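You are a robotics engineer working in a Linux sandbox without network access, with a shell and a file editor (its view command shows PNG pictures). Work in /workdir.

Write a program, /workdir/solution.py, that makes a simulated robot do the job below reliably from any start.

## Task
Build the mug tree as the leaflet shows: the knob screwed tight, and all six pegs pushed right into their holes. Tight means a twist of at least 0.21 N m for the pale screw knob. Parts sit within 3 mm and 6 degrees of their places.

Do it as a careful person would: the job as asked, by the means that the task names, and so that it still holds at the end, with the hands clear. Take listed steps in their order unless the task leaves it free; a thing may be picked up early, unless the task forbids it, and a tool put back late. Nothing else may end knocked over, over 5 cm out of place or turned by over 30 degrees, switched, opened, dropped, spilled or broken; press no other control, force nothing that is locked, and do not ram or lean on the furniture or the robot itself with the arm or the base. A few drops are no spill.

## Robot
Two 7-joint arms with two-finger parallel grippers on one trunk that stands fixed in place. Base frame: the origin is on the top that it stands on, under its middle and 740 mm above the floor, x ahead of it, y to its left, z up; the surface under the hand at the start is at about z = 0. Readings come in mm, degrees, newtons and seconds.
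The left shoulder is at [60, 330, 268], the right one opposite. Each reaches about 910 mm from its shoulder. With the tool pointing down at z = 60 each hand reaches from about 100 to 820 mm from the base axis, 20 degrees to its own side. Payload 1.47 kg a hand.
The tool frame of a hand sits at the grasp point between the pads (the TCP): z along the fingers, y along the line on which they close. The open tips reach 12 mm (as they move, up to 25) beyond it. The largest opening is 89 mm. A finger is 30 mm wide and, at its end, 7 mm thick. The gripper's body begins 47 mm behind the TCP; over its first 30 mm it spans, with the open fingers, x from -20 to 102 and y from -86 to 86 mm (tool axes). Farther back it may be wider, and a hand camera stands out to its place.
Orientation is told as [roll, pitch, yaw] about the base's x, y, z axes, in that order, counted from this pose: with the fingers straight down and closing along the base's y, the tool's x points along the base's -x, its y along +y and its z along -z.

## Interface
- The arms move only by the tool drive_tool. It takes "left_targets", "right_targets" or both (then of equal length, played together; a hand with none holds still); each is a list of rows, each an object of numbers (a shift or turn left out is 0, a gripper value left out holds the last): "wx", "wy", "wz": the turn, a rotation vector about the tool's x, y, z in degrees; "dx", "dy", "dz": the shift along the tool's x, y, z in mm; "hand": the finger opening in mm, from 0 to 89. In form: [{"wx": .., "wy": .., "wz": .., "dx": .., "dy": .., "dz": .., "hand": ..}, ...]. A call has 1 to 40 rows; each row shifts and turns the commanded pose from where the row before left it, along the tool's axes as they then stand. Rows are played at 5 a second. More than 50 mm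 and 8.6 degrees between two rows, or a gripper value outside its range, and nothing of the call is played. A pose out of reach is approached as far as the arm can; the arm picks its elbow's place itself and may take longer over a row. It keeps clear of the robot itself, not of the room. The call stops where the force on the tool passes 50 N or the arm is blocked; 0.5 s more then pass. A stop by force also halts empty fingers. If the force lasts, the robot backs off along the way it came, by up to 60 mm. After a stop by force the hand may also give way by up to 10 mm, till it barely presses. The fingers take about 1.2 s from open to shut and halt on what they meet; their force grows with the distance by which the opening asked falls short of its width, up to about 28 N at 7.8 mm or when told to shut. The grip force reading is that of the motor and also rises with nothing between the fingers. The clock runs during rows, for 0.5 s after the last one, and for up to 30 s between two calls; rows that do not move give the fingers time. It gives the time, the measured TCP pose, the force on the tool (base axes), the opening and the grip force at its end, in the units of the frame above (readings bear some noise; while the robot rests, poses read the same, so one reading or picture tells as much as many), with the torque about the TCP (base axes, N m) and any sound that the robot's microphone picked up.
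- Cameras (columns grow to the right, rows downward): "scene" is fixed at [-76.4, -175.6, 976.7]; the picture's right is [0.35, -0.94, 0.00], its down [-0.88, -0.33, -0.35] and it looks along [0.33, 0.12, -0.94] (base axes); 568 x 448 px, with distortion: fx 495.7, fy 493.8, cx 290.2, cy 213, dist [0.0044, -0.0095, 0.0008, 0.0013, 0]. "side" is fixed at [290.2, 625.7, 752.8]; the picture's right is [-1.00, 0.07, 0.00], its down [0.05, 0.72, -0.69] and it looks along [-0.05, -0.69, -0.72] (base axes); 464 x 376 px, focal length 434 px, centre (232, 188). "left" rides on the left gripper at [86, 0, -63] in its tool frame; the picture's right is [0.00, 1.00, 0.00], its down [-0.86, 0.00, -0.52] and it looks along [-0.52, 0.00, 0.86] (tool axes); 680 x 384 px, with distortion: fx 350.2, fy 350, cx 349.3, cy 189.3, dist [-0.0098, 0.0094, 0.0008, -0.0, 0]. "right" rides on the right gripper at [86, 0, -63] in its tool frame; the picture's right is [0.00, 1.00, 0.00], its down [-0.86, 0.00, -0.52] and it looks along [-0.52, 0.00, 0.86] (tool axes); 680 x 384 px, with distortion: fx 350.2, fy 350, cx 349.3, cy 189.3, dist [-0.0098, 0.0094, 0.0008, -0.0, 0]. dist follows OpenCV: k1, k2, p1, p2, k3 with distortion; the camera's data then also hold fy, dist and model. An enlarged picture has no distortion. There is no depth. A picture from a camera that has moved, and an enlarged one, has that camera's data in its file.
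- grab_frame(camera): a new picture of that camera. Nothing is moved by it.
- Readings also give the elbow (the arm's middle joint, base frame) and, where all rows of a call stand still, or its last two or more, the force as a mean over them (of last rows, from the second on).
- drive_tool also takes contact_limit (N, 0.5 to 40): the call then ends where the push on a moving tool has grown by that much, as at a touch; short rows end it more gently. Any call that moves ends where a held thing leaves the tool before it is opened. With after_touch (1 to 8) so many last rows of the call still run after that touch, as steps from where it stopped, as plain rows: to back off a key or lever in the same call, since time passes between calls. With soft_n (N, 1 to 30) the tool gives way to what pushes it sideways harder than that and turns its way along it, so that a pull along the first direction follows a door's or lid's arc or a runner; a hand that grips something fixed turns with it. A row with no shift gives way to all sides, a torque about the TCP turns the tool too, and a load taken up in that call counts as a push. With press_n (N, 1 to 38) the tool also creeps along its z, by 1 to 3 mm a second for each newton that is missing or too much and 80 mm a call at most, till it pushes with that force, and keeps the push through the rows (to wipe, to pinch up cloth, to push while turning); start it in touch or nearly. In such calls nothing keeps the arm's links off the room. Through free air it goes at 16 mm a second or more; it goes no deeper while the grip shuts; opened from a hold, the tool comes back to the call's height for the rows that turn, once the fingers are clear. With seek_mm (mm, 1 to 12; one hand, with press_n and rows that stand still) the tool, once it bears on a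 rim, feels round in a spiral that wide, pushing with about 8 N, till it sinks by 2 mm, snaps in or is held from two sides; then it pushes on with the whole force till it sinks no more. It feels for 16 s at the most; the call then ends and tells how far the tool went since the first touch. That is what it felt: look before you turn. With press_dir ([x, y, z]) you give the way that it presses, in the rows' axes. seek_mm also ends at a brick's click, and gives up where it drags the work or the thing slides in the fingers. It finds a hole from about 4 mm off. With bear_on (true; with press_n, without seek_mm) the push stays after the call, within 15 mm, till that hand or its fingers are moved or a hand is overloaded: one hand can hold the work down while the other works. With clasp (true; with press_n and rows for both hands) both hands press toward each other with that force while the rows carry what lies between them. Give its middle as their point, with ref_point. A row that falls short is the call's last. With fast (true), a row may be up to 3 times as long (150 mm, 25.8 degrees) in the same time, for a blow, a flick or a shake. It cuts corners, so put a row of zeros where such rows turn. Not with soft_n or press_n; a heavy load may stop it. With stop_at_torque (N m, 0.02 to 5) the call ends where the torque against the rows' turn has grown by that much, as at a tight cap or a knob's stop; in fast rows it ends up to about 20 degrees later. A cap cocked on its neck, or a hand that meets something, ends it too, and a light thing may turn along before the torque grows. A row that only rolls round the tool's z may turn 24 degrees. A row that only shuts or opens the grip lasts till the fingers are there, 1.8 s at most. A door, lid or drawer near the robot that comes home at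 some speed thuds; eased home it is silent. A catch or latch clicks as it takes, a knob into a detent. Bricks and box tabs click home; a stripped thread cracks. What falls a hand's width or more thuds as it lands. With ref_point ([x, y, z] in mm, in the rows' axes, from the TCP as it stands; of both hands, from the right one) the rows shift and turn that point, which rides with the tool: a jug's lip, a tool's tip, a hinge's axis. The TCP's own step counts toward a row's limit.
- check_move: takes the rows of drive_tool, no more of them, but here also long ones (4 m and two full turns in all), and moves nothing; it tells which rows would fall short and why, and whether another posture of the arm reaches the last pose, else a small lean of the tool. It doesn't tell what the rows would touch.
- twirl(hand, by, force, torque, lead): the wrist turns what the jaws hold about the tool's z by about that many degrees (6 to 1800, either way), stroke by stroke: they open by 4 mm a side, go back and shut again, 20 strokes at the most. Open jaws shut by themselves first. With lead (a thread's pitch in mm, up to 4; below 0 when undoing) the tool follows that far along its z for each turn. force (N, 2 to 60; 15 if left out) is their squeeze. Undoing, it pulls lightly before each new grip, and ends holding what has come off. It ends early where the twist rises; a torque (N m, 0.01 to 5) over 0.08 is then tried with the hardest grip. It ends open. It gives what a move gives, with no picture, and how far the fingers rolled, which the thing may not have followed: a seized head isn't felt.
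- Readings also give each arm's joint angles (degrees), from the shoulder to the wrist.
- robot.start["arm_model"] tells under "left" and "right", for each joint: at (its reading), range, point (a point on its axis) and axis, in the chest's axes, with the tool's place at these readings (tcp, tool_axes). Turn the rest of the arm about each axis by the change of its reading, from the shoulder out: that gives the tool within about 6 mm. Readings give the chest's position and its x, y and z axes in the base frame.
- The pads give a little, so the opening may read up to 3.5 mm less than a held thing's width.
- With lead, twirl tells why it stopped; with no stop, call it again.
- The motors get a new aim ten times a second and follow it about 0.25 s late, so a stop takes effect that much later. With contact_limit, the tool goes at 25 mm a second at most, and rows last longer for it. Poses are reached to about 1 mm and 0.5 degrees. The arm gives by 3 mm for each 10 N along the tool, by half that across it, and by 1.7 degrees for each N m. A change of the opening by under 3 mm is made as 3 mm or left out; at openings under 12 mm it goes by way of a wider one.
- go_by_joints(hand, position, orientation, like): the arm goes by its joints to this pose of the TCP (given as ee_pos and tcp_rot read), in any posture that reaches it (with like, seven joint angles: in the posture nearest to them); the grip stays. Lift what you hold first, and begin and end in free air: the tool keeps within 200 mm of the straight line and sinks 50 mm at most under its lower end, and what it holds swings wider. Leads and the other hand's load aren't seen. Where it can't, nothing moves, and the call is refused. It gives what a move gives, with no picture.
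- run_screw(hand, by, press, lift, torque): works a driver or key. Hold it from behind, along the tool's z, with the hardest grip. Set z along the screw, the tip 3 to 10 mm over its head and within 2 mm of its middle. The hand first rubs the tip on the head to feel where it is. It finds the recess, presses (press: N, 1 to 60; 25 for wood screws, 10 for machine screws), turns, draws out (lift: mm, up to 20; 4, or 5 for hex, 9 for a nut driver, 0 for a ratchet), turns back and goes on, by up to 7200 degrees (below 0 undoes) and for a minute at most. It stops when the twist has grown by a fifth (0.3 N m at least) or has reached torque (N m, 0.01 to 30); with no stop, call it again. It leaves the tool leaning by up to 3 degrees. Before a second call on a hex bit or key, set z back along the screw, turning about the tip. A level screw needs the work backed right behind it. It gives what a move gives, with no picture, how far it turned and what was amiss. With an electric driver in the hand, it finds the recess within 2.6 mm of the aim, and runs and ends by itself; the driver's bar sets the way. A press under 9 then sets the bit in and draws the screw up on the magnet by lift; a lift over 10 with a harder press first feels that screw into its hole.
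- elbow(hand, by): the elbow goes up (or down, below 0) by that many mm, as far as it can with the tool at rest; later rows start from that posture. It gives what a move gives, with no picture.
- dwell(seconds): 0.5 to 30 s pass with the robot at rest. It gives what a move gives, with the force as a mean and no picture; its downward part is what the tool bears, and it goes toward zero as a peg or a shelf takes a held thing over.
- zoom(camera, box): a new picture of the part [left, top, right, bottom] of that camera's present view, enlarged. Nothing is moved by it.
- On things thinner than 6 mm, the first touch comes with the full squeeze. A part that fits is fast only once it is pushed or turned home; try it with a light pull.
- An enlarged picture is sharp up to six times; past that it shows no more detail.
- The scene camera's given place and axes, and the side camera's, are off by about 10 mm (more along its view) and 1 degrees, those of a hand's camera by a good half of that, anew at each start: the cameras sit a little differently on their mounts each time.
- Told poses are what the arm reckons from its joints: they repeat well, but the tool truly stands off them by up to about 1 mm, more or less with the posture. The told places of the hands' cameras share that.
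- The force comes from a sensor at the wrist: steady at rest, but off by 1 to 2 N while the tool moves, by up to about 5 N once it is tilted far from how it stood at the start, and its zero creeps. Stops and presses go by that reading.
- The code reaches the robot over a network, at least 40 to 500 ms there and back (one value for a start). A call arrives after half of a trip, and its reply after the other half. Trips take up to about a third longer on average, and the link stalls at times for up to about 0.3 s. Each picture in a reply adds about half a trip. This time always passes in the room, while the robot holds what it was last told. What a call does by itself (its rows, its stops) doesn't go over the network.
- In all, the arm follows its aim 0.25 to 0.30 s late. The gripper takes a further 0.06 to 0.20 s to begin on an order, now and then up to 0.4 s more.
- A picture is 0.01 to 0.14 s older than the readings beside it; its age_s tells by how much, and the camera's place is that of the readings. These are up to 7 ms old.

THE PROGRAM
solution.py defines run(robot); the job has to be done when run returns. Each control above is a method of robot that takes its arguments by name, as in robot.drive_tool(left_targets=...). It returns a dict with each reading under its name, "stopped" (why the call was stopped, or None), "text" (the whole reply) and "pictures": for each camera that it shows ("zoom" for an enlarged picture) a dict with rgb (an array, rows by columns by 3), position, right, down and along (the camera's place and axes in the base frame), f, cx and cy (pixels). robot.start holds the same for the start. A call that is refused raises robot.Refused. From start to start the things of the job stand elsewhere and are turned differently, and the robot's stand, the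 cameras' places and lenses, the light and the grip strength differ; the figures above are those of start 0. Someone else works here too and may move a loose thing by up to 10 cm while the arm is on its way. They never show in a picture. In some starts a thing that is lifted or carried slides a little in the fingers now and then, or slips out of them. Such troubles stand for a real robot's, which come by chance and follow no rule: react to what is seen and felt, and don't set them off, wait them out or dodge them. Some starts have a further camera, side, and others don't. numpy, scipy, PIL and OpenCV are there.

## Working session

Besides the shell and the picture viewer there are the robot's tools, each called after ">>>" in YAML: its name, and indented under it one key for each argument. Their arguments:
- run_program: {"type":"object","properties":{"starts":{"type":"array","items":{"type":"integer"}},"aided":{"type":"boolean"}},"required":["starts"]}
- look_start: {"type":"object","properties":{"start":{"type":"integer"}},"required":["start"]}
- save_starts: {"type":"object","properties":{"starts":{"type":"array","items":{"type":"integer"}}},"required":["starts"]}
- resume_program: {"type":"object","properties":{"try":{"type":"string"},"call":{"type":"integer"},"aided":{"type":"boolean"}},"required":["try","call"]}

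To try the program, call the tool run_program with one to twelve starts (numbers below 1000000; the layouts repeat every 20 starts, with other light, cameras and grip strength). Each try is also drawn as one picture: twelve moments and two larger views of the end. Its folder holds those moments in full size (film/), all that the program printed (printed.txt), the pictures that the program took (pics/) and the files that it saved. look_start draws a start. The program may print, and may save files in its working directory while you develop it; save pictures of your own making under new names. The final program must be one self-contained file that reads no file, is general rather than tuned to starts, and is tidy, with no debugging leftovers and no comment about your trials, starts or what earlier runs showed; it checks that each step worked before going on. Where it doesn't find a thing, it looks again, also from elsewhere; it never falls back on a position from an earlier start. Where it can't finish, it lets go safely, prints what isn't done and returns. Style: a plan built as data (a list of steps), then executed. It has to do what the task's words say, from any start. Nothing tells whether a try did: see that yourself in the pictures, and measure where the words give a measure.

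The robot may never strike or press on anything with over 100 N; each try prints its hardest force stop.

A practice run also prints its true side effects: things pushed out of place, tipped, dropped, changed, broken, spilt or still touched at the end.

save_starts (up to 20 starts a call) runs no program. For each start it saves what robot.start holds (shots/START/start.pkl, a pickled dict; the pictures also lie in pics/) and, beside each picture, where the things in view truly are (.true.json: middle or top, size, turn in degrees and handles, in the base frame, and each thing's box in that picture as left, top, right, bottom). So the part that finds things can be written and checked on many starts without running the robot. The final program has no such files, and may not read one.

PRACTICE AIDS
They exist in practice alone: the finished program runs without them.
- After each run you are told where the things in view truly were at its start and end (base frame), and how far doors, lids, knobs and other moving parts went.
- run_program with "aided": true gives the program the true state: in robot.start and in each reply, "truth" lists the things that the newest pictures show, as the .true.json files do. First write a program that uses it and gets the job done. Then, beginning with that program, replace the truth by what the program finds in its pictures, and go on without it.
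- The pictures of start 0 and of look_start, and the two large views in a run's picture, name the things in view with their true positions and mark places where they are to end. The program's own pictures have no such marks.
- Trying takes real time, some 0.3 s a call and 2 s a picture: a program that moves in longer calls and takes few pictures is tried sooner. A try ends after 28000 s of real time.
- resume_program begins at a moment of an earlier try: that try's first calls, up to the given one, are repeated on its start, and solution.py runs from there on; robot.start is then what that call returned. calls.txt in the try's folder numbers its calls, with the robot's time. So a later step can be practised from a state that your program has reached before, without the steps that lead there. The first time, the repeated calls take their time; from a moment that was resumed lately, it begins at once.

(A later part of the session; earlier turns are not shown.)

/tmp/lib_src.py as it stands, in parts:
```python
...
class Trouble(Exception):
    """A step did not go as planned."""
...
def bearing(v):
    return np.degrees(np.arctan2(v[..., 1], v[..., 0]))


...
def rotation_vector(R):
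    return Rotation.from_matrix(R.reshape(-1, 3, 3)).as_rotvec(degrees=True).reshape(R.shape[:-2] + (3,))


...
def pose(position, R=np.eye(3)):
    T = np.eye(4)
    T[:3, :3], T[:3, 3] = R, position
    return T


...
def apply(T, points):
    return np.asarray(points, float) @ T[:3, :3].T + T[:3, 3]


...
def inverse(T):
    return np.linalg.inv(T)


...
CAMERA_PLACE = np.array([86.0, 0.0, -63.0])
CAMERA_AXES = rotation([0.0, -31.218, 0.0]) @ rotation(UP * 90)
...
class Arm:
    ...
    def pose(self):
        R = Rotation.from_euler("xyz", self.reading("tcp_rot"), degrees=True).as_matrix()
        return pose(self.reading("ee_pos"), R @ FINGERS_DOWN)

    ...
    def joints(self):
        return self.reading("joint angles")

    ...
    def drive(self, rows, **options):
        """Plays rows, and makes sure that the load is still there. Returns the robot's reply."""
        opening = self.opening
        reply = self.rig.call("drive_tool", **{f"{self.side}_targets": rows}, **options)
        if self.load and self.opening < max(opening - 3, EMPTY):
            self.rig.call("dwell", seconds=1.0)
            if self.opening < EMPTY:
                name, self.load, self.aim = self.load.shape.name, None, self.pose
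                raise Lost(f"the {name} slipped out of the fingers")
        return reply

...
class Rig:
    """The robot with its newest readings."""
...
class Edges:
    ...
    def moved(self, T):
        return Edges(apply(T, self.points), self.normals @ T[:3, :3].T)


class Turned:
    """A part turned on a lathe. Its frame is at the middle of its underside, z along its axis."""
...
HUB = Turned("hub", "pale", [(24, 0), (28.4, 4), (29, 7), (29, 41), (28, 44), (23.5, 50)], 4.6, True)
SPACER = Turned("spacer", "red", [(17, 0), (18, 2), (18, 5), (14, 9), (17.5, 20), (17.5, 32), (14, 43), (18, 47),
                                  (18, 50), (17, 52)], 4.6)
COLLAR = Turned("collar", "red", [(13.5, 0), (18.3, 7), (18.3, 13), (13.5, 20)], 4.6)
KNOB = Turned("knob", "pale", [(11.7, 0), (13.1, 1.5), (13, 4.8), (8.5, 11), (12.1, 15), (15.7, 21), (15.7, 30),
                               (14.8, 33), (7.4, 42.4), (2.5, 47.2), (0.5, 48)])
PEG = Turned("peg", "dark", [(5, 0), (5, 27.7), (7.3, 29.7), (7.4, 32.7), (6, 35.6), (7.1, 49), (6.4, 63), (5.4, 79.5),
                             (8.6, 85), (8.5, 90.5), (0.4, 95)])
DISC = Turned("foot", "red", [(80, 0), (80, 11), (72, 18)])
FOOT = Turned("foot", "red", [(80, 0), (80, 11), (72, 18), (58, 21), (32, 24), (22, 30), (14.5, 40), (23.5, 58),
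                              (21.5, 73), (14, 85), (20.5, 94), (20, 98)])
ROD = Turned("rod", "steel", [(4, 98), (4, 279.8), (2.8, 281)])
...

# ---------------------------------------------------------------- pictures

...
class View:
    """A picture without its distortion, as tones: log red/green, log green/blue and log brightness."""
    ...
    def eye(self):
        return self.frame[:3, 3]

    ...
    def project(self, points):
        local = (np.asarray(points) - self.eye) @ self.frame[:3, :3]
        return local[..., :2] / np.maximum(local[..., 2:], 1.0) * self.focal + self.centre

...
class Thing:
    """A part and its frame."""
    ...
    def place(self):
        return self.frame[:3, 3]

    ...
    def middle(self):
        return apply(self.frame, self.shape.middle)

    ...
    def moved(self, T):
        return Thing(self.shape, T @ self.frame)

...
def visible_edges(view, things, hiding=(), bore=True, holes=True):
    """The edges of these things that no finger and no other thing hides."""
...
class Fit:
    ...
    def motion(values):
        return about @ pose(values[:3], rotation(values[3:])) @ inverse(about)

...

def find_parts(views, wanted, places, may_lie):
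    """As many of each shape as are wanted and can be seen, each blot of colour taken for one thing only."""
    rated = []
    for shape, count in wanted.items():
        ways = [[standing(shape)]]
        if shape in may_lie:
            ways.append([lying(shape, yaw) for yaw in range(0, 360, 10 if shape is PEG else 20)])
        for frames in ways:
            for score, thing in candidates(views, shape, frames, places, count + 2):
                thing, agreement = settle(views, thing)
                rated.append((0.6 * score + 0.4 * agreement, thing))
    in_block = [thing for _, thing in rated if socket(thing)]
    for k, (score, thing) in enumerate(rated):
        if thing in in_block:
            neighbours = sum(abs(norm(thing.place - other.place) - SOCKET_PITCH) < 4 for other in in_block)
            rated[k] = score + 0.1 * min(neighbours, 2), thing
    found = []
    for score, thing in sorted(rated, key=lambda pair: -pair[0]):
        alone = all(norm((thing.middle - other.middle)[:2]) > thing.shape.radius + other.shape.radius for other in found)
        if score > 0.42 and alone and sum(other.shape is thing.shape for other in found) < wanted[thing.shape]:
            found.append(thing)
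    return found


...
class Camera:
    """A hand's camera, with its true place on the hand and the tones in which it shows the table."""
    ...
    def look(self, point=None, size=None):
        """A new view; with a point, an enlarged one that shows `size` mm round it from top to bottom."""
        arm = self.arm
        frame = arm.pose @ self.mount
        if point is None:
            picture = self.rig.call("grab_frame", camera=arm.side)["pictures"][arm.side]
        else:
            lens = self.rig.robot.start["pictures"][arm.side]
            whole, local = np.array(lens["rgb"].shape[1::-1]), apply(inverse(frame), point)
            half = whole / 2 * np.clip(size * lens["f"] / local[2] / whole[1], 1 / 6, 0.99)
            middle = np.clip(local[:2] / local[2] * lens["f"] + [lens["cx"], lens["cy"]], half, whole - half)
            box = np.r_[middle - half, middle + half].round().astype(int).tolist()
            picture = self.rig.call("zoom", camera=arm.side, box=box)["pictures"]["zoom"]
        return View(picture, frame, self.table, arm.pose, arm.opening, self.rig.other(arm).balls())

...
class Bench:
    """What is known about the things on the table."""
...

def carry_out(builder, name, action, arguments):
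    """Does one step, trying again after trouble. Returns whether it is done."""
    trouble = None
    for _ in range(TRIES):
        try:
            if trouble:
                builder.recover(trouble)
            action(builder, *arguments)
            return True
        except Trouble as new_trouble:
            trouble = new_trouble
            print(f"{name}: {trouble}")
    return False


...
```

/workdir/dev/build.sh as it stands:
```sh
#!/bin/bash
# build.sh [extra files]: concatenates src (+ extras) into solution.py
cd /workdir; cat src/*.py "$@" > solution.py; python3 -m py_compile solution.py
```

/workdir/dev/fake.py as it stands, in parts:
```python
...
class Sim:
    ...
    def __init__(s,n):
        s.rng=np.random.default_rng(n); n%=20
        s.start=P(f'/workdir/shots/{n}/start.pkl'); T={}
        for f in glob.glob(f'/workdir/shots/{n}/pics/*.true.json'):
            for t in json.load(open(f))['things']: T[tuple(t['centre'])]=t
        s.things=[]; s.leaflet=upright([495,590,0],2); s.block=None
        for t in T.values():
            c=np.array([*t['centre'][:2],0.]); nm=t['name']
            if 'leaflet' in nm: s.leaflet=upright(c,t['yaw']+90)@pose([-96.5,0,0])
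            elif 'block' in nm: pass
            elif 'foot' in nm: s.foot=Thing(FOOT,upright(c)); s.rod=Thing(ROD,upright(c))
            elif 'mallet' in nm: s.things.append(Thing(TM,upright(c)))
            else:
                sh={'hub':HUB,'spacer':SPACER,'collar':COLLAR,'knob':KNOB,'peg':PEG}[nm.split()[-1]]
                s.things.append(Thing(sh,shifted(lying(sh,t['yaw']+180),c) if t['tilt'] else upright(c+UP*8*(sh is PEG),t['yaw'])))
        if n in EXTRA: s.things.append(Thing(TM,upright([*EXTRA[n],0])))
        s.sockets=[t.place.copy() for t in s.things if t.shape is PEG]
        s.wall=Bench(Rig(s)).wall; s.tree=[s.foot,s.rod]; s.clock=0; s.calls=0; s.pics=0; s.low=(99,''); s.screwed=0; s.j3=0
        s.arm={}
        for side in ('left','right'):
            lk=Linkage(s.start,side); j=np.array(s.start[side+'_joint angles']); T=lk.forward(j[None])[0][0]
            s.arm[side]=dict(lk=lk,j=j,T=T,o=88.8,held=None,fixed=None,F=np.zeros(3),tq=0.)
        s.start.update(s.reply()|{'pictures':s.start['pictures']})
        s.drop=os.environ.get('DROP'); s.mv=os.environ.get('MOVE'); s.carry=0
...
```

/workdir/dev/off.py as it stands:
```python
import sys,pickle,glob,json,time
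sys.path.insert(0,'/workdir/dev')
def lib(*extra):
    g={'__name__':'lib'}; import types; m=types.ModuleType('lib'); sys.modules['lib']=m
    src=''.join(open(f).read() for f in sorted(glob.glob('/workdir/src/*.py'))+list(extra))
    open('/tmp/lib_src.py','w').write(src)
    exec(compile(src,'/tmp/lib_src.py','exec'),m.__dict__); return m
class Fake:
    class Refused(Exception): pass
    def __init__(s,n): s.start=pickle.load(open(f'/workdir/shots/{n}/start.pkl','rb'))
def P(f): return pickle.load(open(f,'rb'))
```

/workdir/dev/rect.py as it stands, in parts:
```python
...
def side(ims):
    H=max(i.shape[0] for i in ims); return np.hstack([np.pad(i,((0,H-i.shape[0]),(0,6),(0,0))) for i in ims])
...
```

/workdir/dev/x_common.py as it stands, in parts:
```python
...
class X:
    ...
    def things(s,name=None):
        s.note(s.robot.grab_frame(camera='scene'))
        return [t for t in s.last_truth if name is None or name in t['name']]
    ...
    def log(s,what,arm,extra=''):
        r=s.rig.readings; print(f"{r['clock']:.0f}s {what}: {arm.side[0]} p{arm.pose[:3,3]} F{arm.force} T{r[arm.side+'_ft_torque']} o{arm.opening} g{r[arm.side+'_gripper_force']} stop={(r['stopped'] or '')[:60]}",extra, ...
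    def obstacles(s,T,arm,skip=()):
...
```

```bash
cd /workdir; df -h /workdir | tail -1; du -sh runs; ls runs/012_start1/pics | head; head -5 runs/012_start1/calls.txt; sed -i 's/c=apply(T,\[15,0,fingertip_reach(a\[.o.\])\])/c=min((apply(T,[x,0,fingertip_reach(a["o"])]) for x in (-15,15)),key=lambda p:p[2])/' dev/fake.py; cat > dev/spy.py <<'E'


# ======== dev spy
import sys as _sys, pickle as _pickle, time as _time, traceback as _tb
np.set_printoptions(suppress=True, linewidth=250, precision=1, sign=' ')
_log = open('log.txt', 'w'); _S = dict(pic=0, clock=0, rig=None, truth=[], meta={}, fits=[], t0=_time.time(), b=None)
def LOG(*a): print(f"{_S['clock']:6.1f}", *a, file=_log, flush=True)
def _who(n=3):
    skip = ('drive', 'follow', 'call', 'spy_call', 'carry_out', 'spy_carry', 'run', '_who', 'spy_fit', 'spy_look', '<lambda>', '<listcomp>', '<module>')
    return '>'.join([f.name for f in _tb.extract_stack() if f.filename.endswith(('solution.py', 'lib_src.py')) and f.name not in skip][-n:])
def _true(T): return [(t['name'].split()[-1], *map(int, t['centre']), int(t['yaw']), t['tilt']) for t in T if 'leaf' not in t['name']]
_call = Rig.call
def spy_call(self, control, **k):
    r = _call(self, control, **k); _S['clock'] = r.get('clock', _S['clock']); _S['rig'] = self; _S['last'] = r
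    if control in ('grab_frame', 'zoom'):
        _S['pic'] += 1; _S['truth'] = r.get('truth') or []
        tree = [t for t in _true(_S['truth']) if t[3] > 90 or t[0] == 'foot']
        LOG(f"PIC {_S['pic']} {k['camera']} {_who()}", str(tree).replace(' ', '') if tree else '')
    else:
        for a in self.arms:
            if a.side + '_targets' in k or k.get('hand') == a.side or control == 'dwell':
                o = {x: (np.round(y, 2).tolist()) for x, y in k.items() if 'targets' not in x and x != 'hand'}
                extra = [l[:150] for l in r['text'].split('\n') if l and not l.startswith(('left_', 'right_', 'chest', 'clock', 'left joints', 'right joints', 'stopped'))]
                LOG(f"{a.side[0]} {_who()} n{len(k.get(a.side + '_targets', []))} {o or ''} p{a.pose[:3, 3]} F{a.force} tw{a.twist:.2f} o{a.opening} J{a.joints.round().astype(int)}", 'STOP ' + r['stopped'][:90] if r['stopped'] else '', extra or '')
    return r
Rig.call = spy_call
_look = Camera.look
def spy_look(self, *a, **k):
    v = _look(self, *a, **k); v.n = _S['pic']; p = dict(list(_S['last']['pictures'].values())[0]); p['rgb'] = cv2.imencode('.png', p['rgb'])[1]
    _pickle.dump(dict(pic=p, side=self.arm.side, frame=v.frame, table=v.table, tool=v.tool, opening=v.opening, in_way=v.in_way, truth=_S['truth']), open(f'v{v.n:03d}.pkl', 'wb'))
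    return v
Camera.look = spy_look
_fit = fit
def _th(ts): return [(t.shape.name if t.shape is not DISC else 'disc', t.frame.copy()) for t in ts]
def spy_fit(views, things, spread, about=None, hiding=(), reach=4.0, **marks):
    f = _fit(views, things, spread, about, hiding, reach, **marks); who = _who()
    if 'find_parts' not in who:
        c = things[0].middle
        LOG(f"   fit#{len(_S['fits'])} {who} v{[getattr(v, 'n', 0) for v in views]} {[t.shape.name for t in things]} d{apply(f.motion, c) - c} r{rotation_vector(f.motion[:3, :3])} -> {apply(f.motion, things[0].place)} yaw{things[0].moved(f.motion).yaw:.1f} ag{f.agreement:.2f} n{f.count}")
        _S['fits'].append(dict(views=[(getattr(v, 'n', 0), v.frame, v.tool, v.table, v.in_way) for v in views], things=_th(things), spread=spread, about=about, hiding=_th(hiding), reach=reach, marks=marks, motion=f.motion))
    return f
fit = spy_fit
_mount = camera_mount
def camera_mount(views):
    M, a = _mount(views); d = inverse(pose(CAMERA_PLACE, CAMERA_AXES)) @ M; LOG('MOUNT', d[:3, 3], rotation_vector(d[:3, :3]), round(a, 2)); return M, a
_stock = Bench.take_stock
def spy_stock(self, *a):
    _stock(self, *a); LOG('STOCK foot', self.foot.place[:2], [(t.shape.name, *t.middle.round().astype(int).tolist(), round(t.yaw if t.upright else bearing(t.axis))) for t in self.loose + self.bystanders], 'leaflet', None if self.leaflet is None else (self.leaflet[:2, 3], bearing(self.leaflet[:3, 0])), 'wall', self.wall)
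Bench.take_stock = spy_stock
_carry = carry_out; _marks = []
def spy_carry(b, name, *a):
    LOG('=====', name); _S['b'] = b
    try: return _carry(b, name, *a)
    finally:
        _marks.append(round(_S['clock'])); _pickle.dump(_S['fits'], open('fits.pkl', 'wb'))
carry_out = spy_carry
_init = Trouble.__init__
def _tinit(self, *a): LOG('!!!!!', type(self).__name__, *a); _init(self, *a)
Trouble.__init__ = _tinit
_run = run
def run(robot):
    _pickle.dump(dict(robot.start), open('start.pkl', 'wb'))
    try: _run(robot)
    finally: print(_marks, 'real %.0f cpu %.0f' % (_time.time() - _S['t0'], _time.process_time()))
E
dev/build.sh dev/spy.py; (python3 dev/fake.py 0 2 3 4 5 6 7 8 9 10 11 12 13 14 15 16 17 18 19 > /tmp/fake_all.txt 2>&1 &)
```

```text
/dev/vda        252G  1.8G   80G   3% /
298M	runs
200_scene.json
200_scene.png
202_scene.json
202_scene.png
204_scene.json
204_scene.png
206_scene.json
206_scene.png
208_scene.json
208_scene.png
1 0.1 s grab_frame
2 3.9 s drive_tool
3 4.1 s grab_frame
4 4.4 s grab_frame
5 6.7 s drive_tool
```

>>> run_program:
  starts: [1,2,3,5]
  aided: true

```text
start 1: the program ran to its end; ended at 148 s after 112 calls; force stops 0; side effects: tree hub is still touched; picture: runs/015_start1/film.png
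truly, at the start (base frame, mm): mug tree foot middle [354.0, -30.0, 141.0], turned 1.0 degrees; pale peg hub middle [143.0, 4.0, 25.0], turned 130.0 degrees; dark mug peg middle [405.0, -249.0, 56.0], turned 53.0 degrees; dark mug peg middle [376.0, -287.0, 56.0], turned 53.0 degrees; dark mug peg middle [347.0, -325.0, 56.0], turned 53.0 degrees; pale peg hub middle [390.0, 203.0, 25.0], turned -22.0 degrees; dark mug peg middle [443.0, -278.0, 56.0], turned 53.0 degrees; dark mug peg middle [414.0, -316.0, 56.0], turned 53.0 degrees; dark mug peg middle [385.0, -354.0, 56.0], turned 53.0 degrees; long red spacer middle [450.0, 296.0, 26.0], turned -23.0 degrees; short red collar middle [322.0, 92.0, 10.0], turned -135.0 degrees; pale screw knob middle [402.0, -168.0, 24.0], turned 110.0 degrees; peg block middle [395.0, -301.0, 14.0], turned -127.0 degrees; mug tree leaflet middle [659.0, 162.0, 133.0], turned -82.0 degrees
truly, at the end (base frame, mm): mug tree foot middle [352.0, -28.0, 141.0], turned 0.0 degrees; pale peg hub middle [323.0, -430.0, 399.0], turned 144.0 degrees; dark mug peg middle [405.0, -249.0, 56.0], turned 53.0 degrees; dark mug peg middle [376.0, -287.0, 56.0], turned 53.0 degrees; dark mug peg middle [347.0, -325.0, 56.0], turned 53.0 degrees; pale peg hub middle [390.0, 203.0, 25.0], turned -22.0 degrees; dark mug peg middle [443.0, -278.0, 56.0], turned 53.0 degrees; dark mug peg middle [414.0, -316.0, 56.0], turned 53.0 degrees; dark mug peg middle [385.0, -354.0, 56.0], turned 53.0 degrees; long red spacer middle [450.0, 296.0, 26.0], turned -23.0 degrees; short red collar middle [322.0, 92.0, 10.0], turned -135.0 degrees; pale screw knob middle [402.0, -168.0, 24.0], turned 110.0 degrees; peg block middle [395.0, -301.0, 14.0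], turned -127.0 degrees
lower hub onto the rod: the hub does not go down the rod
lower hub onto the rod: the hub does not go down the rod
lower hub onto the rod: the hub does not go down the rod
lower hub onto the rod: the hub does not go down the rod
lower hub onto the rod: the hub does not go down the rod
lower hub onto the rod: the hub does not go down the rod
hands clear: the right arm finds no way
hands clear: the right arm finds no way
hands clear: the right arm finds no way
hands clear: the right arm finds no way
hands clear: the right arm finds no way
hands clear: the right arm finds no way
Not done: lower hub onto the rod; long spacer onto the rod; upper hub onto the rod, its holes between the lower ones; short collar onto the rod; knob onto its thread; knob tight; lower peg 1; lower peg 2; lower peg 3; upper peg 1; upper peg 2; upper peg 3
[29, 143, 148] real 512 cpu 16

start 2: the program ran to its end; ended at 283 s after 160 calls; force stops 0; side effects: tree hub is still touched; picture: runs/015_start2/film.png
truly, at the start (base frame, mm): mug tree foot middle [176.0, 29.0, 141.0], turned -25.0 degrees; pale peg hub middle [317.0, 204.0, 25.0], turned -143.0 degrees; dark mug peg middle [324.0, -182.0, 56.0], turned 101.0 degrees; dark mug peg middle [333.0, -230.0, 56.0], turned 101.0 degrees; dark mug peg middle [343.0, -277.0, 56.0], turned 101.0 degrees; pale peg hub middle [227.0, 305.0, 25.0], turned -142.0 degrees; dark mug peg middle [371.0, -173.0, 56.0], turned 101.0 degrees; dark mug peg middle [380.0, -220.0, 56.0], turned 101.0 degrees; dark mug peg middle [390.0, -267.0, 56.0], turned 101.0 degrees; long red spacer middle [239.0, 224.0, 26.0], turned 171.0 degrees; short red collar middle [428.0, 68.0, 10.0], turned -94.0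 degrees; pale screw knob middle [454.0, -6.0, 24.0], turned 111.0 degrees; peg block middle [357.0, -225.0, 14.0], turned -79.0 degrees; mug tree leaflet middle [540.0, 342.0, 133.0], turned -74.0 degrees; round mallet middle [645.0, -490.0, 120.0], turned 90.0 degrees
truly, at the end (base frame, mm): mug tree foot middle [170.0, 30.0, 141.0], turned -25.0 degrees; pale peg hub middle [170.0, 30.0, 123.0], turned -80.0 degrees; dark mug peg middle [324.0, -182.0, 56.0], turned 101.0 degrees; dark mug peg middle [333.0, -230.0, 56.0], turned 101.0 degrees; dark mug peg middle [343.0, -277.0, 56.0], turned 101.0 degrees; pale peg hub middle [319.0, -432.0, 396.0], turned 162.0 degrees; dark mug peg middle [371.0, -173.0, 56.0], turned 101.0 degrees; dark mug peg middle [380.0, -220.0, 56.0], turned 101.0 degrees; dark mug peg middle [390.0, -267.0, 56.0], turned 101.0 degrees; long red spacer middle [170.0, 30.0, 174.0], turned 131.0 degrees; short red collar middle [428.0, 68.0, 10.0], turned -94.0 degrees; pale screw knob middle [454.0, -6.0, 24.0], turned 111.0 degrees; mug tree leaflet middle [540.0, 342.0, 133.0], turned -74.0 degrees; peg block middle [357.0, -225.0, 14.0], turned -79.0 degrees
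upper hub onto the rod, its holes between the lower ones: the hub does not go down the rod
upper hub onto the rod, its holes between the lower ones: the hub does not go down the rod
upper hub onto the rod, its holes between the lower ones: the hub does not go down the rod
upper hub onto the rod, its holes between the lower ones: the hub does not go down the rod
upper hub onto the rod, its holes between the lower ones: the hub does not go down the rod
upper hub onto the rod, its holes between the lower ones: the hub does not go down the rod
hands clear: the right arm finds no way
hands clear: the right arm finds no way
hands clear: the right arm finds no way
hands clear: the right arm finds no way
hands clear: the right arm finds no way
hands clear: the right arm finds no way
Not done: upper hub onto the rod, its holes between the lower ones; short collar onto the rod; knob onto its thread; knob tight; lower peg 1; lower peg 2; lower peg 3; upper peg 1; upper peg 2; upper peg 3
[36, 89, 134, 277, 283] real 892 cpu 22

start 3: the program ran to its end; ended at 49 s after 34 calls; force stops 0; side effects: none; picture: runs/015_start3/film.png
truly, at the start (base frame, mm): mug tree foot middle [314.0, -1.0, 141.0], turned -102.0 degrees; pale peg hub middle [229.0, -208.0, 25.0], turned 150.0 degrees; dark mug peg middle [324.0, -198.0, 56.0], turned 91.0 degrees; dark mug peg middle [325.0, -246.0, 56.0], turned 91.0 degrees; dark mug peg middle [325.0, -294.0, 56.0], turned 91.0 degrees; pale peg hub middle [294.0, 298.0, 25.0], turned -164.0 degrees; dark mug peg middle [372.0, -198.0, 56.0], turned 91.0 degrees; dark mug peg middle [373.0, -246.0, 56.0], turned 91.0 degrees; dark mug peg middle [373.0, -294.0, 56.0], turned 91.0 degrees; long red spacer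 middle [225.0, 214.0, 26.0], turned -94.0 degrees; short red collar middle [172.0, 82.0, 10.0], turned -119.0 degrees; pale screw knob middle [504.0, -40.0, 24.0], turned 78.0 degrees; mug tree leaflet middle [541.0, 279.0, 133.0], turned -91.0 degrees; round mallet middle [595.0, -540.0, 120.0], turned 90.0 degrees; peg block middle [349.0, -246.0, 14.0], turned -89.0 degrees
truly, at the end (base frame, mm): mug tree foot middle [314.0, -1.0, 141.0], turned -102.0 degrees; pale peg hub middle [229.0, -208.0, 25.0], turned 150.0 degrees; dark mug peg middle [324.0, -198.0, 56.0], turned 91.0 degrees; dark mug peg middle [325.0, -246.0, 56.0], turned 91.0 degrees; dark mug peg middle [325.0, -294.0, 56.0], turned 91.0 degrees; pale peg hub middle [294.0, 298.0, 25.0], turned -164.0 degrees; dark mug peg middle [372.0, -198.0, 56.0], turned 91.0 degrees; dark mug peg middle [373.0, -246.0, 56.0], turned 91.0 degrees; dark mug peg middle [373.0, -294.0, 56.0], turned 91.0 degrees; long red spacer middle [225.0, 214.0, 26.0], turned -94.0 degrees; short red collar middle [172.0, 82.0, 10.0], turned -119.0 degrees; pale screw knob middle [504.0, -40.0, 24.0], turned 78.0 degrees; mug tree leaflet middle [541.0, 279.0, 133.0], turned -91.0 degrees; peg block middle [349.0, -246.0, 14.0], turned -89.0 degrees
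lower hub onto the rod: the left arm finds no way
lower hub onto the rod: the left arm finds no way
lower hub onto the rod: the left arm finds no way
lower hub onto the rod: the left arm finds no way
lower hub onto the rod: the left arm finds no way
lower hub onto the rod: the left arm finds no way
Not done: lower hub onto the rod; long spacer onto the rod; upper hub onto the rod, its holes between the lower ones; short collar onto the rod; knob onto its thread; knob tight; lower peg 1; lower peg 2; lower peg 3; upper peg 1; upper peg 2; upper peg 3
[27, 36, 36] real 154 cpu 21

start 5: the program ran to its end; ended at 548 s after 333 calls; force stops 0; side effects: none; picture: runs/015_start5/film.png
truly, at the start (base frame, mm): mug tree foot middle [291.0, 52.0, 141.0], turned -101.0 degrees; pale peg hub middle [438.0, 333.0, 25.0], turned 162.0 degrees; dark mug peg middle [344.0, -147.0, 56.0], turned 64.0 degrees; dark mug peg middle [323.0, -190.0, 56.0], turned 64.0 degrees; dark mug peg middle [302.0, -233.0, 56.0], turned 64.0 degrees; pale peg hub middle [352.0, 277.0, 25.0], turned -99.0 degrees; dark mug peg middle [387.0, -169.0, 56.0], turned 64.0 degrees; dark mug peg middle [366.0, -212.0, 56.0], turned 64.0 degrees; dark mug peg middle [345.0, -255.0, 56.0], turned 64.0 degrees; long red spacer middle [386.0, 193.0, 26.0], turned -114.0 degrees; short red collar middle [209.0, 413.0, 10.0], turned 154.0 degrees; pale screw knob middle [451.0, 30.0, 16.0], turned 142.0 degrees; peg block middle [344.0, -201.0, 14.0], turned -116.0 degrees; mug tree leaflet middle [638.0, 365.0, 133.0], turned -83.0 degrees; round mallet middle [645.0, -490.0, 120.0], turned 90.0 degrees
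truly, at the end (base frame, mm): mug tree foot middle [293.0, 50.0, 141.0], turned -100.0 degrees; pale peg hub middle [293.0, 50.0, 225.0], turned 160.0 degrees; dark mug peg middle [344.0, -147.0, 56.0], turned 64.0 degrees; dark mug peg middle [323.0, -190.0, 56.0], turned 64.0 degrees; dark mug peg middle [302.0, -233.0, 56.0], turned 64.0 degrees; pale peg hub middle [293.0, 50.0, 123.0], turned -140.0 degrees; dark mug peg middle [387.0, -169.0, 56.0], turned 64.0 degrees; dark mug peg middle [366.0, -212.0, 56.0], turned 64.0 degrees; dark mug peg middle [345.0, -255.0, 56.0], turned 64.0 degrees; long red spacer middle [293.0, 50.0, 174.0], turned -132.0 degrees; short red collar middle [293.0, 50.0, 260.0], turned 161.0 degrees; pale screw knob middle [293.0, 50.0, 300.0], turned -53.0 degrees
lower hub onto the rod: the hub does not go down the rod
lower hub onto the rod: the hub does not go down the rod
lower hub onto the rod: the hub does not go down the rod
lower hub onto the rod: the hub does not go down the rod
lower hub onto the rod: the hub does not go down the rod
upper hub onto the rod, its holes between the lower ones: the hub does not go down the rod
upper hub onto the rod, its holes between the lower ones: the hub does not go down the rod
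upper hub onto the rod, its holes between the lower ones: the hub does not go down the rod
knob tight: the right arm finds no way
knob tight: the right arm finds no way
knob tight: the right arm finds no way
knob tight: the right arm finds no way
knob tight: the right arm finds no way
knob tight: the right arm finds no way
Not done: knob tight; lower peg 1; lower peg 2; lower peg 3; upper peg 1; upper peg 2; upper peg 3
[32, 171, 211, 308, 386, 476, 541, 548] real 1713 cpu 45
```

```bash
cd /workdir; cat /tmp/fake_all.txt | uniq -c | cut -c1-220; cut -c1-250 runs/015_start1/log.txt | head -70
```

```text
      1 == layout 0 
      6 knob onto its thread: the knob is out of reach
      1 Not done: knob onto its thread; knob tight; lower peg 1; lower peg 2; lower peg 3; upper peg 1; upper peg 2; upper peg 3
      1    [28, 63, 94, 127, 160, 160, 163] calls 99 pics 28 gap (5.4, 'left ball6 t=143') j3 41 pegerr [] cpu 35
      1 == layout 2 
      1 The mug tree is built.
      1    [28, 63, 96, 134, 161, 206, 323, 386, 443, 496, 544, 597, 650, 659] calls 388 pics 76 gap (4.2, 'right ball16 t=486') j3 147 pegerr [0.6 0.6 0.8 0.5 0.5 0.6] cpu 43
      1 == layout 3 
      1 lower hub onto the rod: the left arm finds no way
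      1 The mug tree is built.
      1    [28, 67, 106, 135, 161, 199, 315, 372, 426, 482, 530, 585, 638, 648] calls 383 pics 76 gap (4.0, 'right ball7 t=363') j3 115 pegerr [0.6 0.4 0.6 0.6 0.5 0.6] cpu 52
      1 == layout 4 
      1 The mug tree is built.
      1    [28, 63, 93, 123, 150, 214, 330, 393, 445, 499, 538, 592, 644, 655] calls 391 pics 78 gap (4.1, 'right ball16 t=384') j3 98 pegerr [0.7 0.6 0.5 0.4 0.4 0.3] cpu 47
      1 == layout 5 
      6 short collar onto the rod: the collar is not where it was
      1 Not done: short collar onto the rod; knob onto its thread; knob tight; lower peg 1; lower peg 2; lower peg 3; upper peg 1; upper peg 2; upper peg 3
      1    [28, 64, 95, 125, 275, 278] calls 153 pics 55 gap (11.7, 'right ball18 t=89') j3 153 pegerr [] cpu 59
      1 == layout 6 
      1 The mug tree is built.
      1    [28, 62, 98, 153, 180, 254, 366, 423, 477, 532, 593, 648, 701, 710] calls 414 pics 83 gap (4.2, 'right ball7 t=522') j3 76 pegerr [0.4 0.5 0.5 0.6 0.5 0.4] cpu 49
      1 == layout 7 
      6 lower peg 1: the right arm finds no way
      1 Not done: lower peg 1; lower peg 2; lower peg 3; upper peg 1; upper peg 2; upper peg 3
      1    [30, 67, 98, 134, 160, 199, 319, 326, 326] calls 173 pics 33 gap (4.3, 'left ball24 t=170') j3 48 pegerr [] cpu 25
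      1 == layout 8 
      1 The mug tree is built.
      1    [28, 62, 99, 130, 157, 228, 341, 397, 453, 506, 545, 597, 649, 658] calls 390 pics 78 gap (4.0, 'right ball16 t=387') j3 66 pegerr [0.6 0.6 0.6 0.5 0.3 0.5] cpu 42
      1 == layout 9 
      6 knob tight: the left arm finds no way
      1 Not done: knob tight; lower peg 1; lower peg 2; lower peg 3; upper peg 1; upper peg 2; upper peg 3
      1    [28, 63, 99, 136, 163, 235, 275, 281] calls 184 pics 46 gap (5.5, 'right ball17 t=145') j3 147 pegerr [] cpu 34
      1 == layout 10 
      1 Traceback (most recent call last):
      1   File "/workdir/dev/fake.py", line 183, in <module>
      1     L.run(s); print('  ',marks,'calls',s.calls,'pics',s.pics,'gap',s.low,'j3',round(s.j3),'pegerr',np.array(s.err),'cpu %.0f'%(time.time()-t0),flush=True)
      1     ~~~~~^^^
      1   File "/tmp/lib_src.py", line 1969, in run
      1     if not carry_out(builder, *step):
      1            ~~~~~~~~~^^^^^^^^^^^^^^^^
      1   File "/workdir/dev/fake.py", line 181, in spy
      1     r=co(b,name,*a); marks.append(round(s.clock)); s.b=b; return r
      1   File "/tmp/lib_src.py", line 1958, in carry_out
      1     action(builder, *arguments)
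      1     ~~~~~~^^^^^^^^^^^^^^^^^^^^^
      1   File "/tmp/lib_src.py", line 1663, in stack
      1     self.stagger_hubs(arm)
      1     ~~~~~~~~~~~~~~~~~^^^^^
      1   File "/tmp/lib_src.py", line 1682, in stagger_hubs
      1     arm.follow(np.array([lifted, lifted, turn @ lifted, turn @ lifted, turn @ shifted(arm.aim, UP * 0.5)]))
      1     ~~~~~~~~~~^^^^^^^^^^^^^^^^^^^^^^^^^^^^^^^^^^^^^^^^^^^^^^^^^^^^^^^^^^^^^^^^^^^^^^^^^^^^^^^^^^^^^^^^^^^^^
      1   File "/tmp/lib_src.py", line 310, in follow
      1     reply = self.drive(rows_for(self.aim, part, opening), **options)
      1   File "/tmp/lib_src.py", line 295, in drive
      1     reply = self.rig.call("drive_tool", **{f"{self.side}_targets": rows}, **options)
      1   File "/tmp/lib_src.py", line 383, in call
      1     reply = getattr(self.robot, control)(**arguments)
      1   File "/workdir/dev/fake.py", line 91, in drive_tool
      1     assert sh<=50 and (norm(tu)<=8.6 or (norm(tu[:2])<1e-3 and abs(tu[2])<=24)),r
      1            ^^^^^^^^^^^^^^^^^^^^^^^^^^^^^^^^^^^^^^^^^^^^^^^^^^^^^^^^^^^^^^^^^^^^
      1 AssertionError: {'dx': -0.0584, 'dy': 0.8927, 'dz': 0.0409, 'wx': 5.9026, 'wy': -0.0, 'wz': 8.4298}
   0.0 ===== find the parts
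   4.0 r views_from_above>park>travel n13  p[ 320.  -429.9  410.4] F[ 0.4  0.4 -0.2] tw-0.00 o88.8 J[ 36 -46 -30 117 -22 104 -82]  
   9.8 l survey>views_from_above>travel n23  p[ 399.9  229.5  409.8] F[ 0.  -0.1  0.1] tw0.00 o20.0 J[ 12 -35   3 123   2  77   0]  
   9.8 PIC 1 left survey>views_from_above>look [('foot',354,-30,141,1,0)]
  13.4 l survey>views_from_above>travel n11  p[ 310.2  129.6  410.3] F[ 0.   0.3  0.2] tw0.00 o55.2 J[ 38 -36  -6 121   9  86 -57]  
  13.4 PIC 2 left survey>views_from_above>look [('foot',354,-30,141,1,0)]
  16.4 l survey>views_from_above>travel n7  p[ 309.7  350.   410.2] F[ 0.   0.2  0. ] tw0.01 o88.8 J[ 30 -47 -26 121  -4 100 -80]  
  16.4 PIC 3 left survey>views_from_above>look [('foot',354,-30,141,1,0)]
  16.4 MOUNT [-0.   2.7 -0.9] [ 0.   0.1  0.4] 0.87
  19.0 l views_from_above>park>travel n4  p[ 319.6  429.8  410.4] F[-0.1  0.1  0. ] tw-0.00 o88.8 J[ 28 -43 -27 117 -18 102 -87]  
  22.2 r survey>views_from_above>travel n11  p[ 400.  -229.5  410.1] F[ 0.1  0.4 -0.2] tw-0.00 o20.4 J[ 23 -35  -4 122  -3  77   4]  
  22.2 PIC 4 right survey>views_from_above>look [('foot',354,-30,141,1,0)]
  25.9 r survey>views_from_above>travel n11  p[ 310.3 -130.   410.4] F[-0.1  0.5  0. ] tw-0.02 o55.6 J[ 49 -37 -13 122   4  85 -52]  
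  25.9 PIC 5 right survey>views_from_above>look [('foot',354,-30,141,1,0)]
  28.9 r survey>views_from_above>travel n7  p[ 309.8 -350.6  410.3] F[-0.2  0.6 -0.1] tw-0.00 o88.8 J[ 40 -51 -30 121  -9 101 -73]  
  28.9 PIC 6 right survey>views_from_above>look [('foot',354,-30,141,1,0)]
  28.9 MOUNT [-11.4   4.8  -4.8] [ 0.2 -0.2 -0.1] 0.92
  28.9    fit#0 place_foot>find_foot>settle v[1, 2, 3, 4, 5, 6] ['foot'] d[-3.6  3.   0. ] r[ 0.  0.  0.] -> [354.4 -29.    0. ] yaw0.0 ag0.87 n306
  28.9 STOCK foot [354.4 -29. ] [('collar', 322, 92, 10, 0), ('spacer', 450, 295, 26, 0), ('peg', 348, -324, 56, 0), ('peg', 386, -353, 56, 0), ('peg', 377, -286, 56, 0), ('peg', 405, -247, 56, 0), ('knob', 403, -167, 24, 0), ('peg', 415, -315, 56, 0
  28.9 ===== lower hub onto the rod
  40.2 r take>go>travel n17  p[ 194.7   34.3  113.7] F[ 0.3 -0.2  0.7] tw0.02 o82.0 J[  49   18   12  115   14   78   24]  
  40.2 PIC 7 right fetch>take>look [('foot',354,-30,141,1,0)]
  40.2    fit#1 take>confirm>settle v[7] ['hub'] d[-0.6  0.1  0. ] r[ 0.  0.  0.] -> [ 142.8    3.9    0. ] yaw12.0 ag0.99 n134
  42.0 r take>steer>move n3  p[ 178.1   24.1   86.3] F[ 0.4 -0.6  0.6] tw0.01 o82.0 J[  49   18   12  121   15   73   24]  
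  44.9 r take>steer>move n3 {'contact_limit': 5} p[ 152.     9.4   43.7] F[ 0.2 -0.4  0.7] tw0.00 o82.0 J[  51   19   14  128   16   64   24]  
  46.2 r take>steer>move n3 {'contact_limit': 5} p[ 146.8    6.3   34.9] F[ 0.4 -0.2  0.4] tw0.01 o82.0 J[  51   20   14  129   17   62   23]  
  46.2 PIC 8 right fetch>take>look [('foot',354,-30,141,1,0)]
  46.2    fit#2 take>confirm>settle v[8] ['hub'] d[-1.3 -0.8  0. ] r[ 0.  0.  0.] -> [ 141.5    3.1    0. ] yaw12.0 ag0.83 n118
  48.8 r fetch>take>set_fingers n1  p[ 147.4    6.1   35. ] F[ 0.4 -0.2  1.1] tw0.00 o57.6 J[  51   20   14  129   17   62   23]  
  50.6 r fetch>take>move n5  p[ 147.6    6.7   64.6] F[ 0.2 -0.6  0. ] tw0.01 o57.6 J[  50   16   14  128   17   67   24]  
  52.0 r fetch>take>move n3  p[ 146.8    5.4  125.3] F[ 0.3 -0.8 -0.7] tw0.01 o57.6 J[  49    8   15  126   18   76   25]  
  55.9 r thread>go>travel n13  p[359.1 -69.7 341.6] F[ 0.   0.  -0.2] tw0.02 o57.6 J[  29    8    0   90   19  112   34]  
  55.9 PIC 9 right stack>thread>look [('foot',354,-30,141,1,0),('hub',354,-69,331,99,0)]
  57.8 r stack>thread>move n4  p[ 362.9   11.1  341.4] F[ 0.2 -0.3 -0.3] tw0.00 o57.6 J[  33   18    3   77   22  112   42]  
  57.8 PIC 10 right stack>thread>look [('foot',354,-30,141,1,0),('hub',358,11,332,99,0)]
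  57.8    fit#3 stack>thread>measure_load v[9, 10] ['hub'] d[-1.2 -0.3  0.9] r[-0.   3.2  0. ] -> [14.5 -0.3 32.5] yaw22.1 ag0.82 n134
  57.8    fit#4 stack>thread>measure_holes v[10] ['hub'] d[ 0.1  0.2 -0.1] r[ 1.6  0.   2.1] -> [14.6 -0.2 32.5] yaw25.2 ag0.75 n89
  57.8    fit#5 stack>thread>measure_tree v[9, 10] ['rod'] d[-1.1 -0.7  0.8] r[ 0.  0.  0.] -> [353.2 -29.7   0.8] yaw0.0 ag0.99 n226
  59.6 r thread>steer>move n3  p[362.1 -30.5 338. ] F[ 0.1 -0.3 -0.2] tw0.02 o57.6 J[  30   16    2   82   21  115   36]  
  60.6 r thread>steer>move n1  p[360.9 -30.2 326.9] F[ 0.2 -0.3 -0.3] tw0.02 o57.6 J[  30   15    2   84   21  113   35]  
  61.6 r thread>steer>move n1  p[362.  -30.3 319.2] F[ 0.  -0.3 -0.2] tw0.02 o57.6 J[  30   16    2   84   20  112   34]  
  63.3 r stack>thread>move n21 {'contact_limit': 5} p[361.2 -29.2 305.9] F[-0.9 -0.1 -2.3] tw-0.00 o57.6 J[  31   16    2   86   20  110   34] STOP stopped in row 3 (right hand): the force on the tool changed by as much as was asked; the  
  64.6 r stack>thread>move n20 {'contact_limit': 5} p[361.5 -29.3 305.5] F[-1.3  0.  -0.3] tw0.01 o57.6 J[  30   16    2   86   20  110   34] STOP stopped in row 2 (right hand): the force on the tool changed by as much as was asked; the  
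  65.8 r stack>thread>move n20 {'contact_limit': 5} p[361.5 -29.  305.4] F[-1.7 -0.1  0.7] tw-0.01 o57.6 J[  30   16    3   86   20  110   34] STOP stopped in row 2 (right hand): the force on the tool changed by as much as was asked; the  
  67.0 r stack>thread>move n20 {'contact_limit': 5} p[361.7 -29.1 305.3] F[-1.3 -0.1  0.5] tw0.01 o57.6 J[  30   16    3   86   20  110   34] STOP stopped in row 2 (right hand): the force on the tool changed by as much as was asked; the  
  68.8 r stack>thread>move n5  p[361.9 -29.7 340.7] F[ 0.  -0.3 -0.3] tw0.01 o57.6 J[  30   16    3   80   21  116   36]  
  68.8 !!!!! Trouble the hub does not go down the rod
  70.8 r thread>go>travel n4  p[361.7 -70.8 341. ] F[ 0.4 -0.1 -0.2] tw0.01 o57.6 J[  27   12    1   86   19  116   32]  
  70.8 PIC 11 right stack>thread>look [('foot',354,-29,141,1,0),('hub',357,-71,331,101,3)]
  72.7 r stack>thread>move n4  p[ 362.3   10.3  340.5] F[ 0.3 -0.2 -0.5] tw0.01 o57.6 J[  32   21    5   74   22  115   41]  
  72.7 PIC 12 right stack>thread>look [('foot',354,-29,141,1,0),('hub',357,10,331,101,3)]
  72.7    fit#6 stack>thread>measure_load v[11, 12] ['hub'] d[ 0.6  0.2  0.6] r[ 0.1  4.1 -0.1] -> [16.6 -0.  31.9] yaw26.6 ag0.86 n130
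  72.7    fit#7 stack>thread>measure_holes v[12] ['hub'] d[-0.   0.1 -0. ] r[ 1.  -0.   1.2] -> [ 16.6   0.1  31.9] yaw24.8 ag0.76 n88
  72.7    fit#8 stack>thread>measure_tree v[11, 12] ['rod'] d[ 0.2  0.5  1.1] r[ 0.  0.  0.] -> [353.5 -29.2   1.1] yaw0.0 ag0.99 n207
  74.6 r thread>steer>move n3  p[362.3 -29.9 338.4] F[ 0.5 -0.3 -0.4] tw0.02 o57.6 J[  28   18    3   79   23  118   38]  
  75.7 r thread>steer>move n1  p[362.  -29.3 326.5] F[-0.2 -0.1 -0.3] tw0.02 o57.6 J[  28   18    3   81   23  116   36]  
  76.7 r thread>steer>move n1  p[363.1 -29.  319.7] F[ 0.2 -0.1 -0.1] tw0.01 o57.6 J[  28   18    3   82   23  115   36]  
  78.4 r stack>thread>move n21 {'contact_limit': 5} p[362.5 -29.2 309.4] F[-0.6 -0.4  1.3] tw0.00 o57.6 J[  28   18    3   84   22  113   35] STOP stopped in row 3 (right hand): the force on the tool changed by as much as was asked; the  
  79.6 r stack>thread>move n20 {'contact_limit': 5} p[362.5 -29.2 309.4] F[-1.1 -0.8  1. ] tw0.00 o57.6 J[  28   18    3   84   22  113   35] STOP stopped in row 2 (right hand): the force on the tool changed by as much as was asked; the  
  80.9 r stack>thread>move n20 {'contact_limit': 5} p[362.5 -29.1 309.4] F[-1.3 -0.6  0.9] tw-0.01 o57.6 J[  28   18    4   84   22  113   35] STOP stopped in row 2 (right hand): the force on the tool changed by as much as was asked; the  
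  82.2 r stack>thread>move n20 {'contact_limit': 5} p[362.6 -29.  309.4] F[-1.3 -0.8  1.1] tw-0.01 o57.6 J[  28   18    4   84   22  113   35] STOP stopped in row 2 (right hand): the force on the tool changed by as much as was asked; the  
  83.9 r stack>thread>move n5  p[363.7 -29.  341. ] F[-0.1  0.  -0.3] tw0.01 o57.6 J[  28   19    4   78   23  118   38]  
  83.9 !!!!! Trouble the hub does not go down the rod
  85.9 r thread>go>travel n4  p[362.7 -69.3 341.2] F[ 0.1 -0.1 -0.2] tw0.01 o57.6 J[  25   14    2   84   21  119   33]  
  85.9 PIC 13 right stack>thread>look [('foot',354,-29,141,0,0),('hub',357,-69,332,99,7)]
  87.8 r stack>thread>move n4  p[ 364.2   10.9  340.8] F[ 0.1 -0.1  0.2] tw0.02 o57.6 J[  30   24    6   71   25  118   43]  
  87.8 PIC 14 right stack>thread>look [('foot',354,-29,141,0,0),('hub',359,11,331,99,7)]
  87.8    fit#9 stack>thread>measure_load v[13, 14] ['hub'] d[ 0.4  0.  -0.3] r[ 0.2  0.1 -0.2] -> [ 17.    0.   31.6] yaw24.8 ag0.92 n128
  87.8    fit#10 stack>thread>measure_holes v[14] ['hub'] d[ 0.1  0.1 -0.1] r[ 1.1 -0.   1.2] -> [ 17.    0.1  31.5] yaw24.3 ag0.84 n84
  87.8    fit#11 stack>thread>measure_tree v[13, 14] ['rod'] d[ 0.5  0.4  1.6] r[ 0.  0.  0.] -> [353.9 -28.7   1.6] yaw0.0 ag0.99 n182
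```

```bash
cd /workdir; cat > dev/vf.py <<'E'
# view/redo logged fits: python3 dev/vf.py RUN fit#...   (red = prior, green = result)
import sys,os; sys.path.insert(0,'/workdir/dev')
from off import *
if 'lib' not in sys.modules: lib()
L=sys.modules['lib']; from lib import *
np.set_printoptions(suppress=True,linewidth=200,precision=2)
SH={s.name:s for s in (HUB,SPACER,COLLAR,KNOB,PEG,FOOT,ROD)}; SH['disc']=DISC; SH['block']=Turned("block","pale",[(12,0),(12,20)])
def rd(run): return run if '/' in run else glob.glob(f'/workdir/runs/{run}')[0]
def V(run,n,frame=None,tool=None,table=None,in_way=None):
    d=P(f'{rd(run)}/v{n:03d}.pkl'); p=d['pic']; p['rgb']=cv2.imdecode(p['rgb'],1)
    v=View(p,d['frame'] if frame is None else frame,d['table'] if table is None else table,d['tool'] if tool is None else tool,d['opening'],d['in_way'] if in_way is None else in_way); v.truth=d['truth']; v.side=d['side']; v.n=n; return v
_f={}
def F(run,k):
    if run not in _f: _f[run]=P(f'{rd(run)}/fits.pkl')
    f=dict(_f[run][k]); f['views']=[V(run,*a) for a in f['views']]
    for key in('things','hiding'): f[key]=[Thing(SH[n],T) for n,T in f[key] if n in SH]
    return f
def img(v,scale=1):
    im=(255*np.clip((v.light-6)/255,0,1)**.7).astype(np.uint8)[...,::-1].copy()
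    return cv2.resize(im,None,fx=scale,fy=scale,interpolation=cv2.INTER_CUBIC)
def dots(im,v,pts,c,scale=1):
    for q in (v.project(pts)+.5)*scale-.5: cv2.circle(im,tuple(np.round(np.clip(q,-999,9999)*8).astype(int)),9,c,-1,cv2.LINE_AA,3)
def show(ims,cols=2):
    h=max(i.shape[0] for i in ims); w=max(i.shape[1] for i in ims); out=np.zeros((h*(-(-len(ims)//cols)),w*min(cols,len(ims)),3),np.uint8)
    for k,i in enumerate(ims): out[k//cols*h:k//cols*h+i.shape[0],k%cols*w:k%cols*w+i.shape[1]]=i
    cv2.imwrite('/workdir/dev/m.png',out)
def drawfit(f,scale=1,motion=None):
    out=[]
    for v in f['views']:
        im=img(v,scale)
        for M,c in((np.eye(4),(0,0,255)),(f['motion'] if motion is None else motion,(0,255,0))): dots(im,v,visible_edges(v,[t.moved(M) for t in f['things']],f['hiding'],**f['marks']).points,c,scale)
        out.append(im)
    return out
if __name__=='__main__':
    sc=float(os.environ.get('S',1)); show([i for k in sys.argv[2:] for i in (drawfit(F(sys.argv[1],int(k)),sc)[-int(os.environ.get('N',9)):] if k[0]!='v' else [img(V(sys.argv[1],int(k[1:])),sc)])],int(os.environ.get('C',2)))
E
S=1.4 N=1 python3 dev/vf.py 015_start1 2 3 9 5
```

```text
(no output)
```

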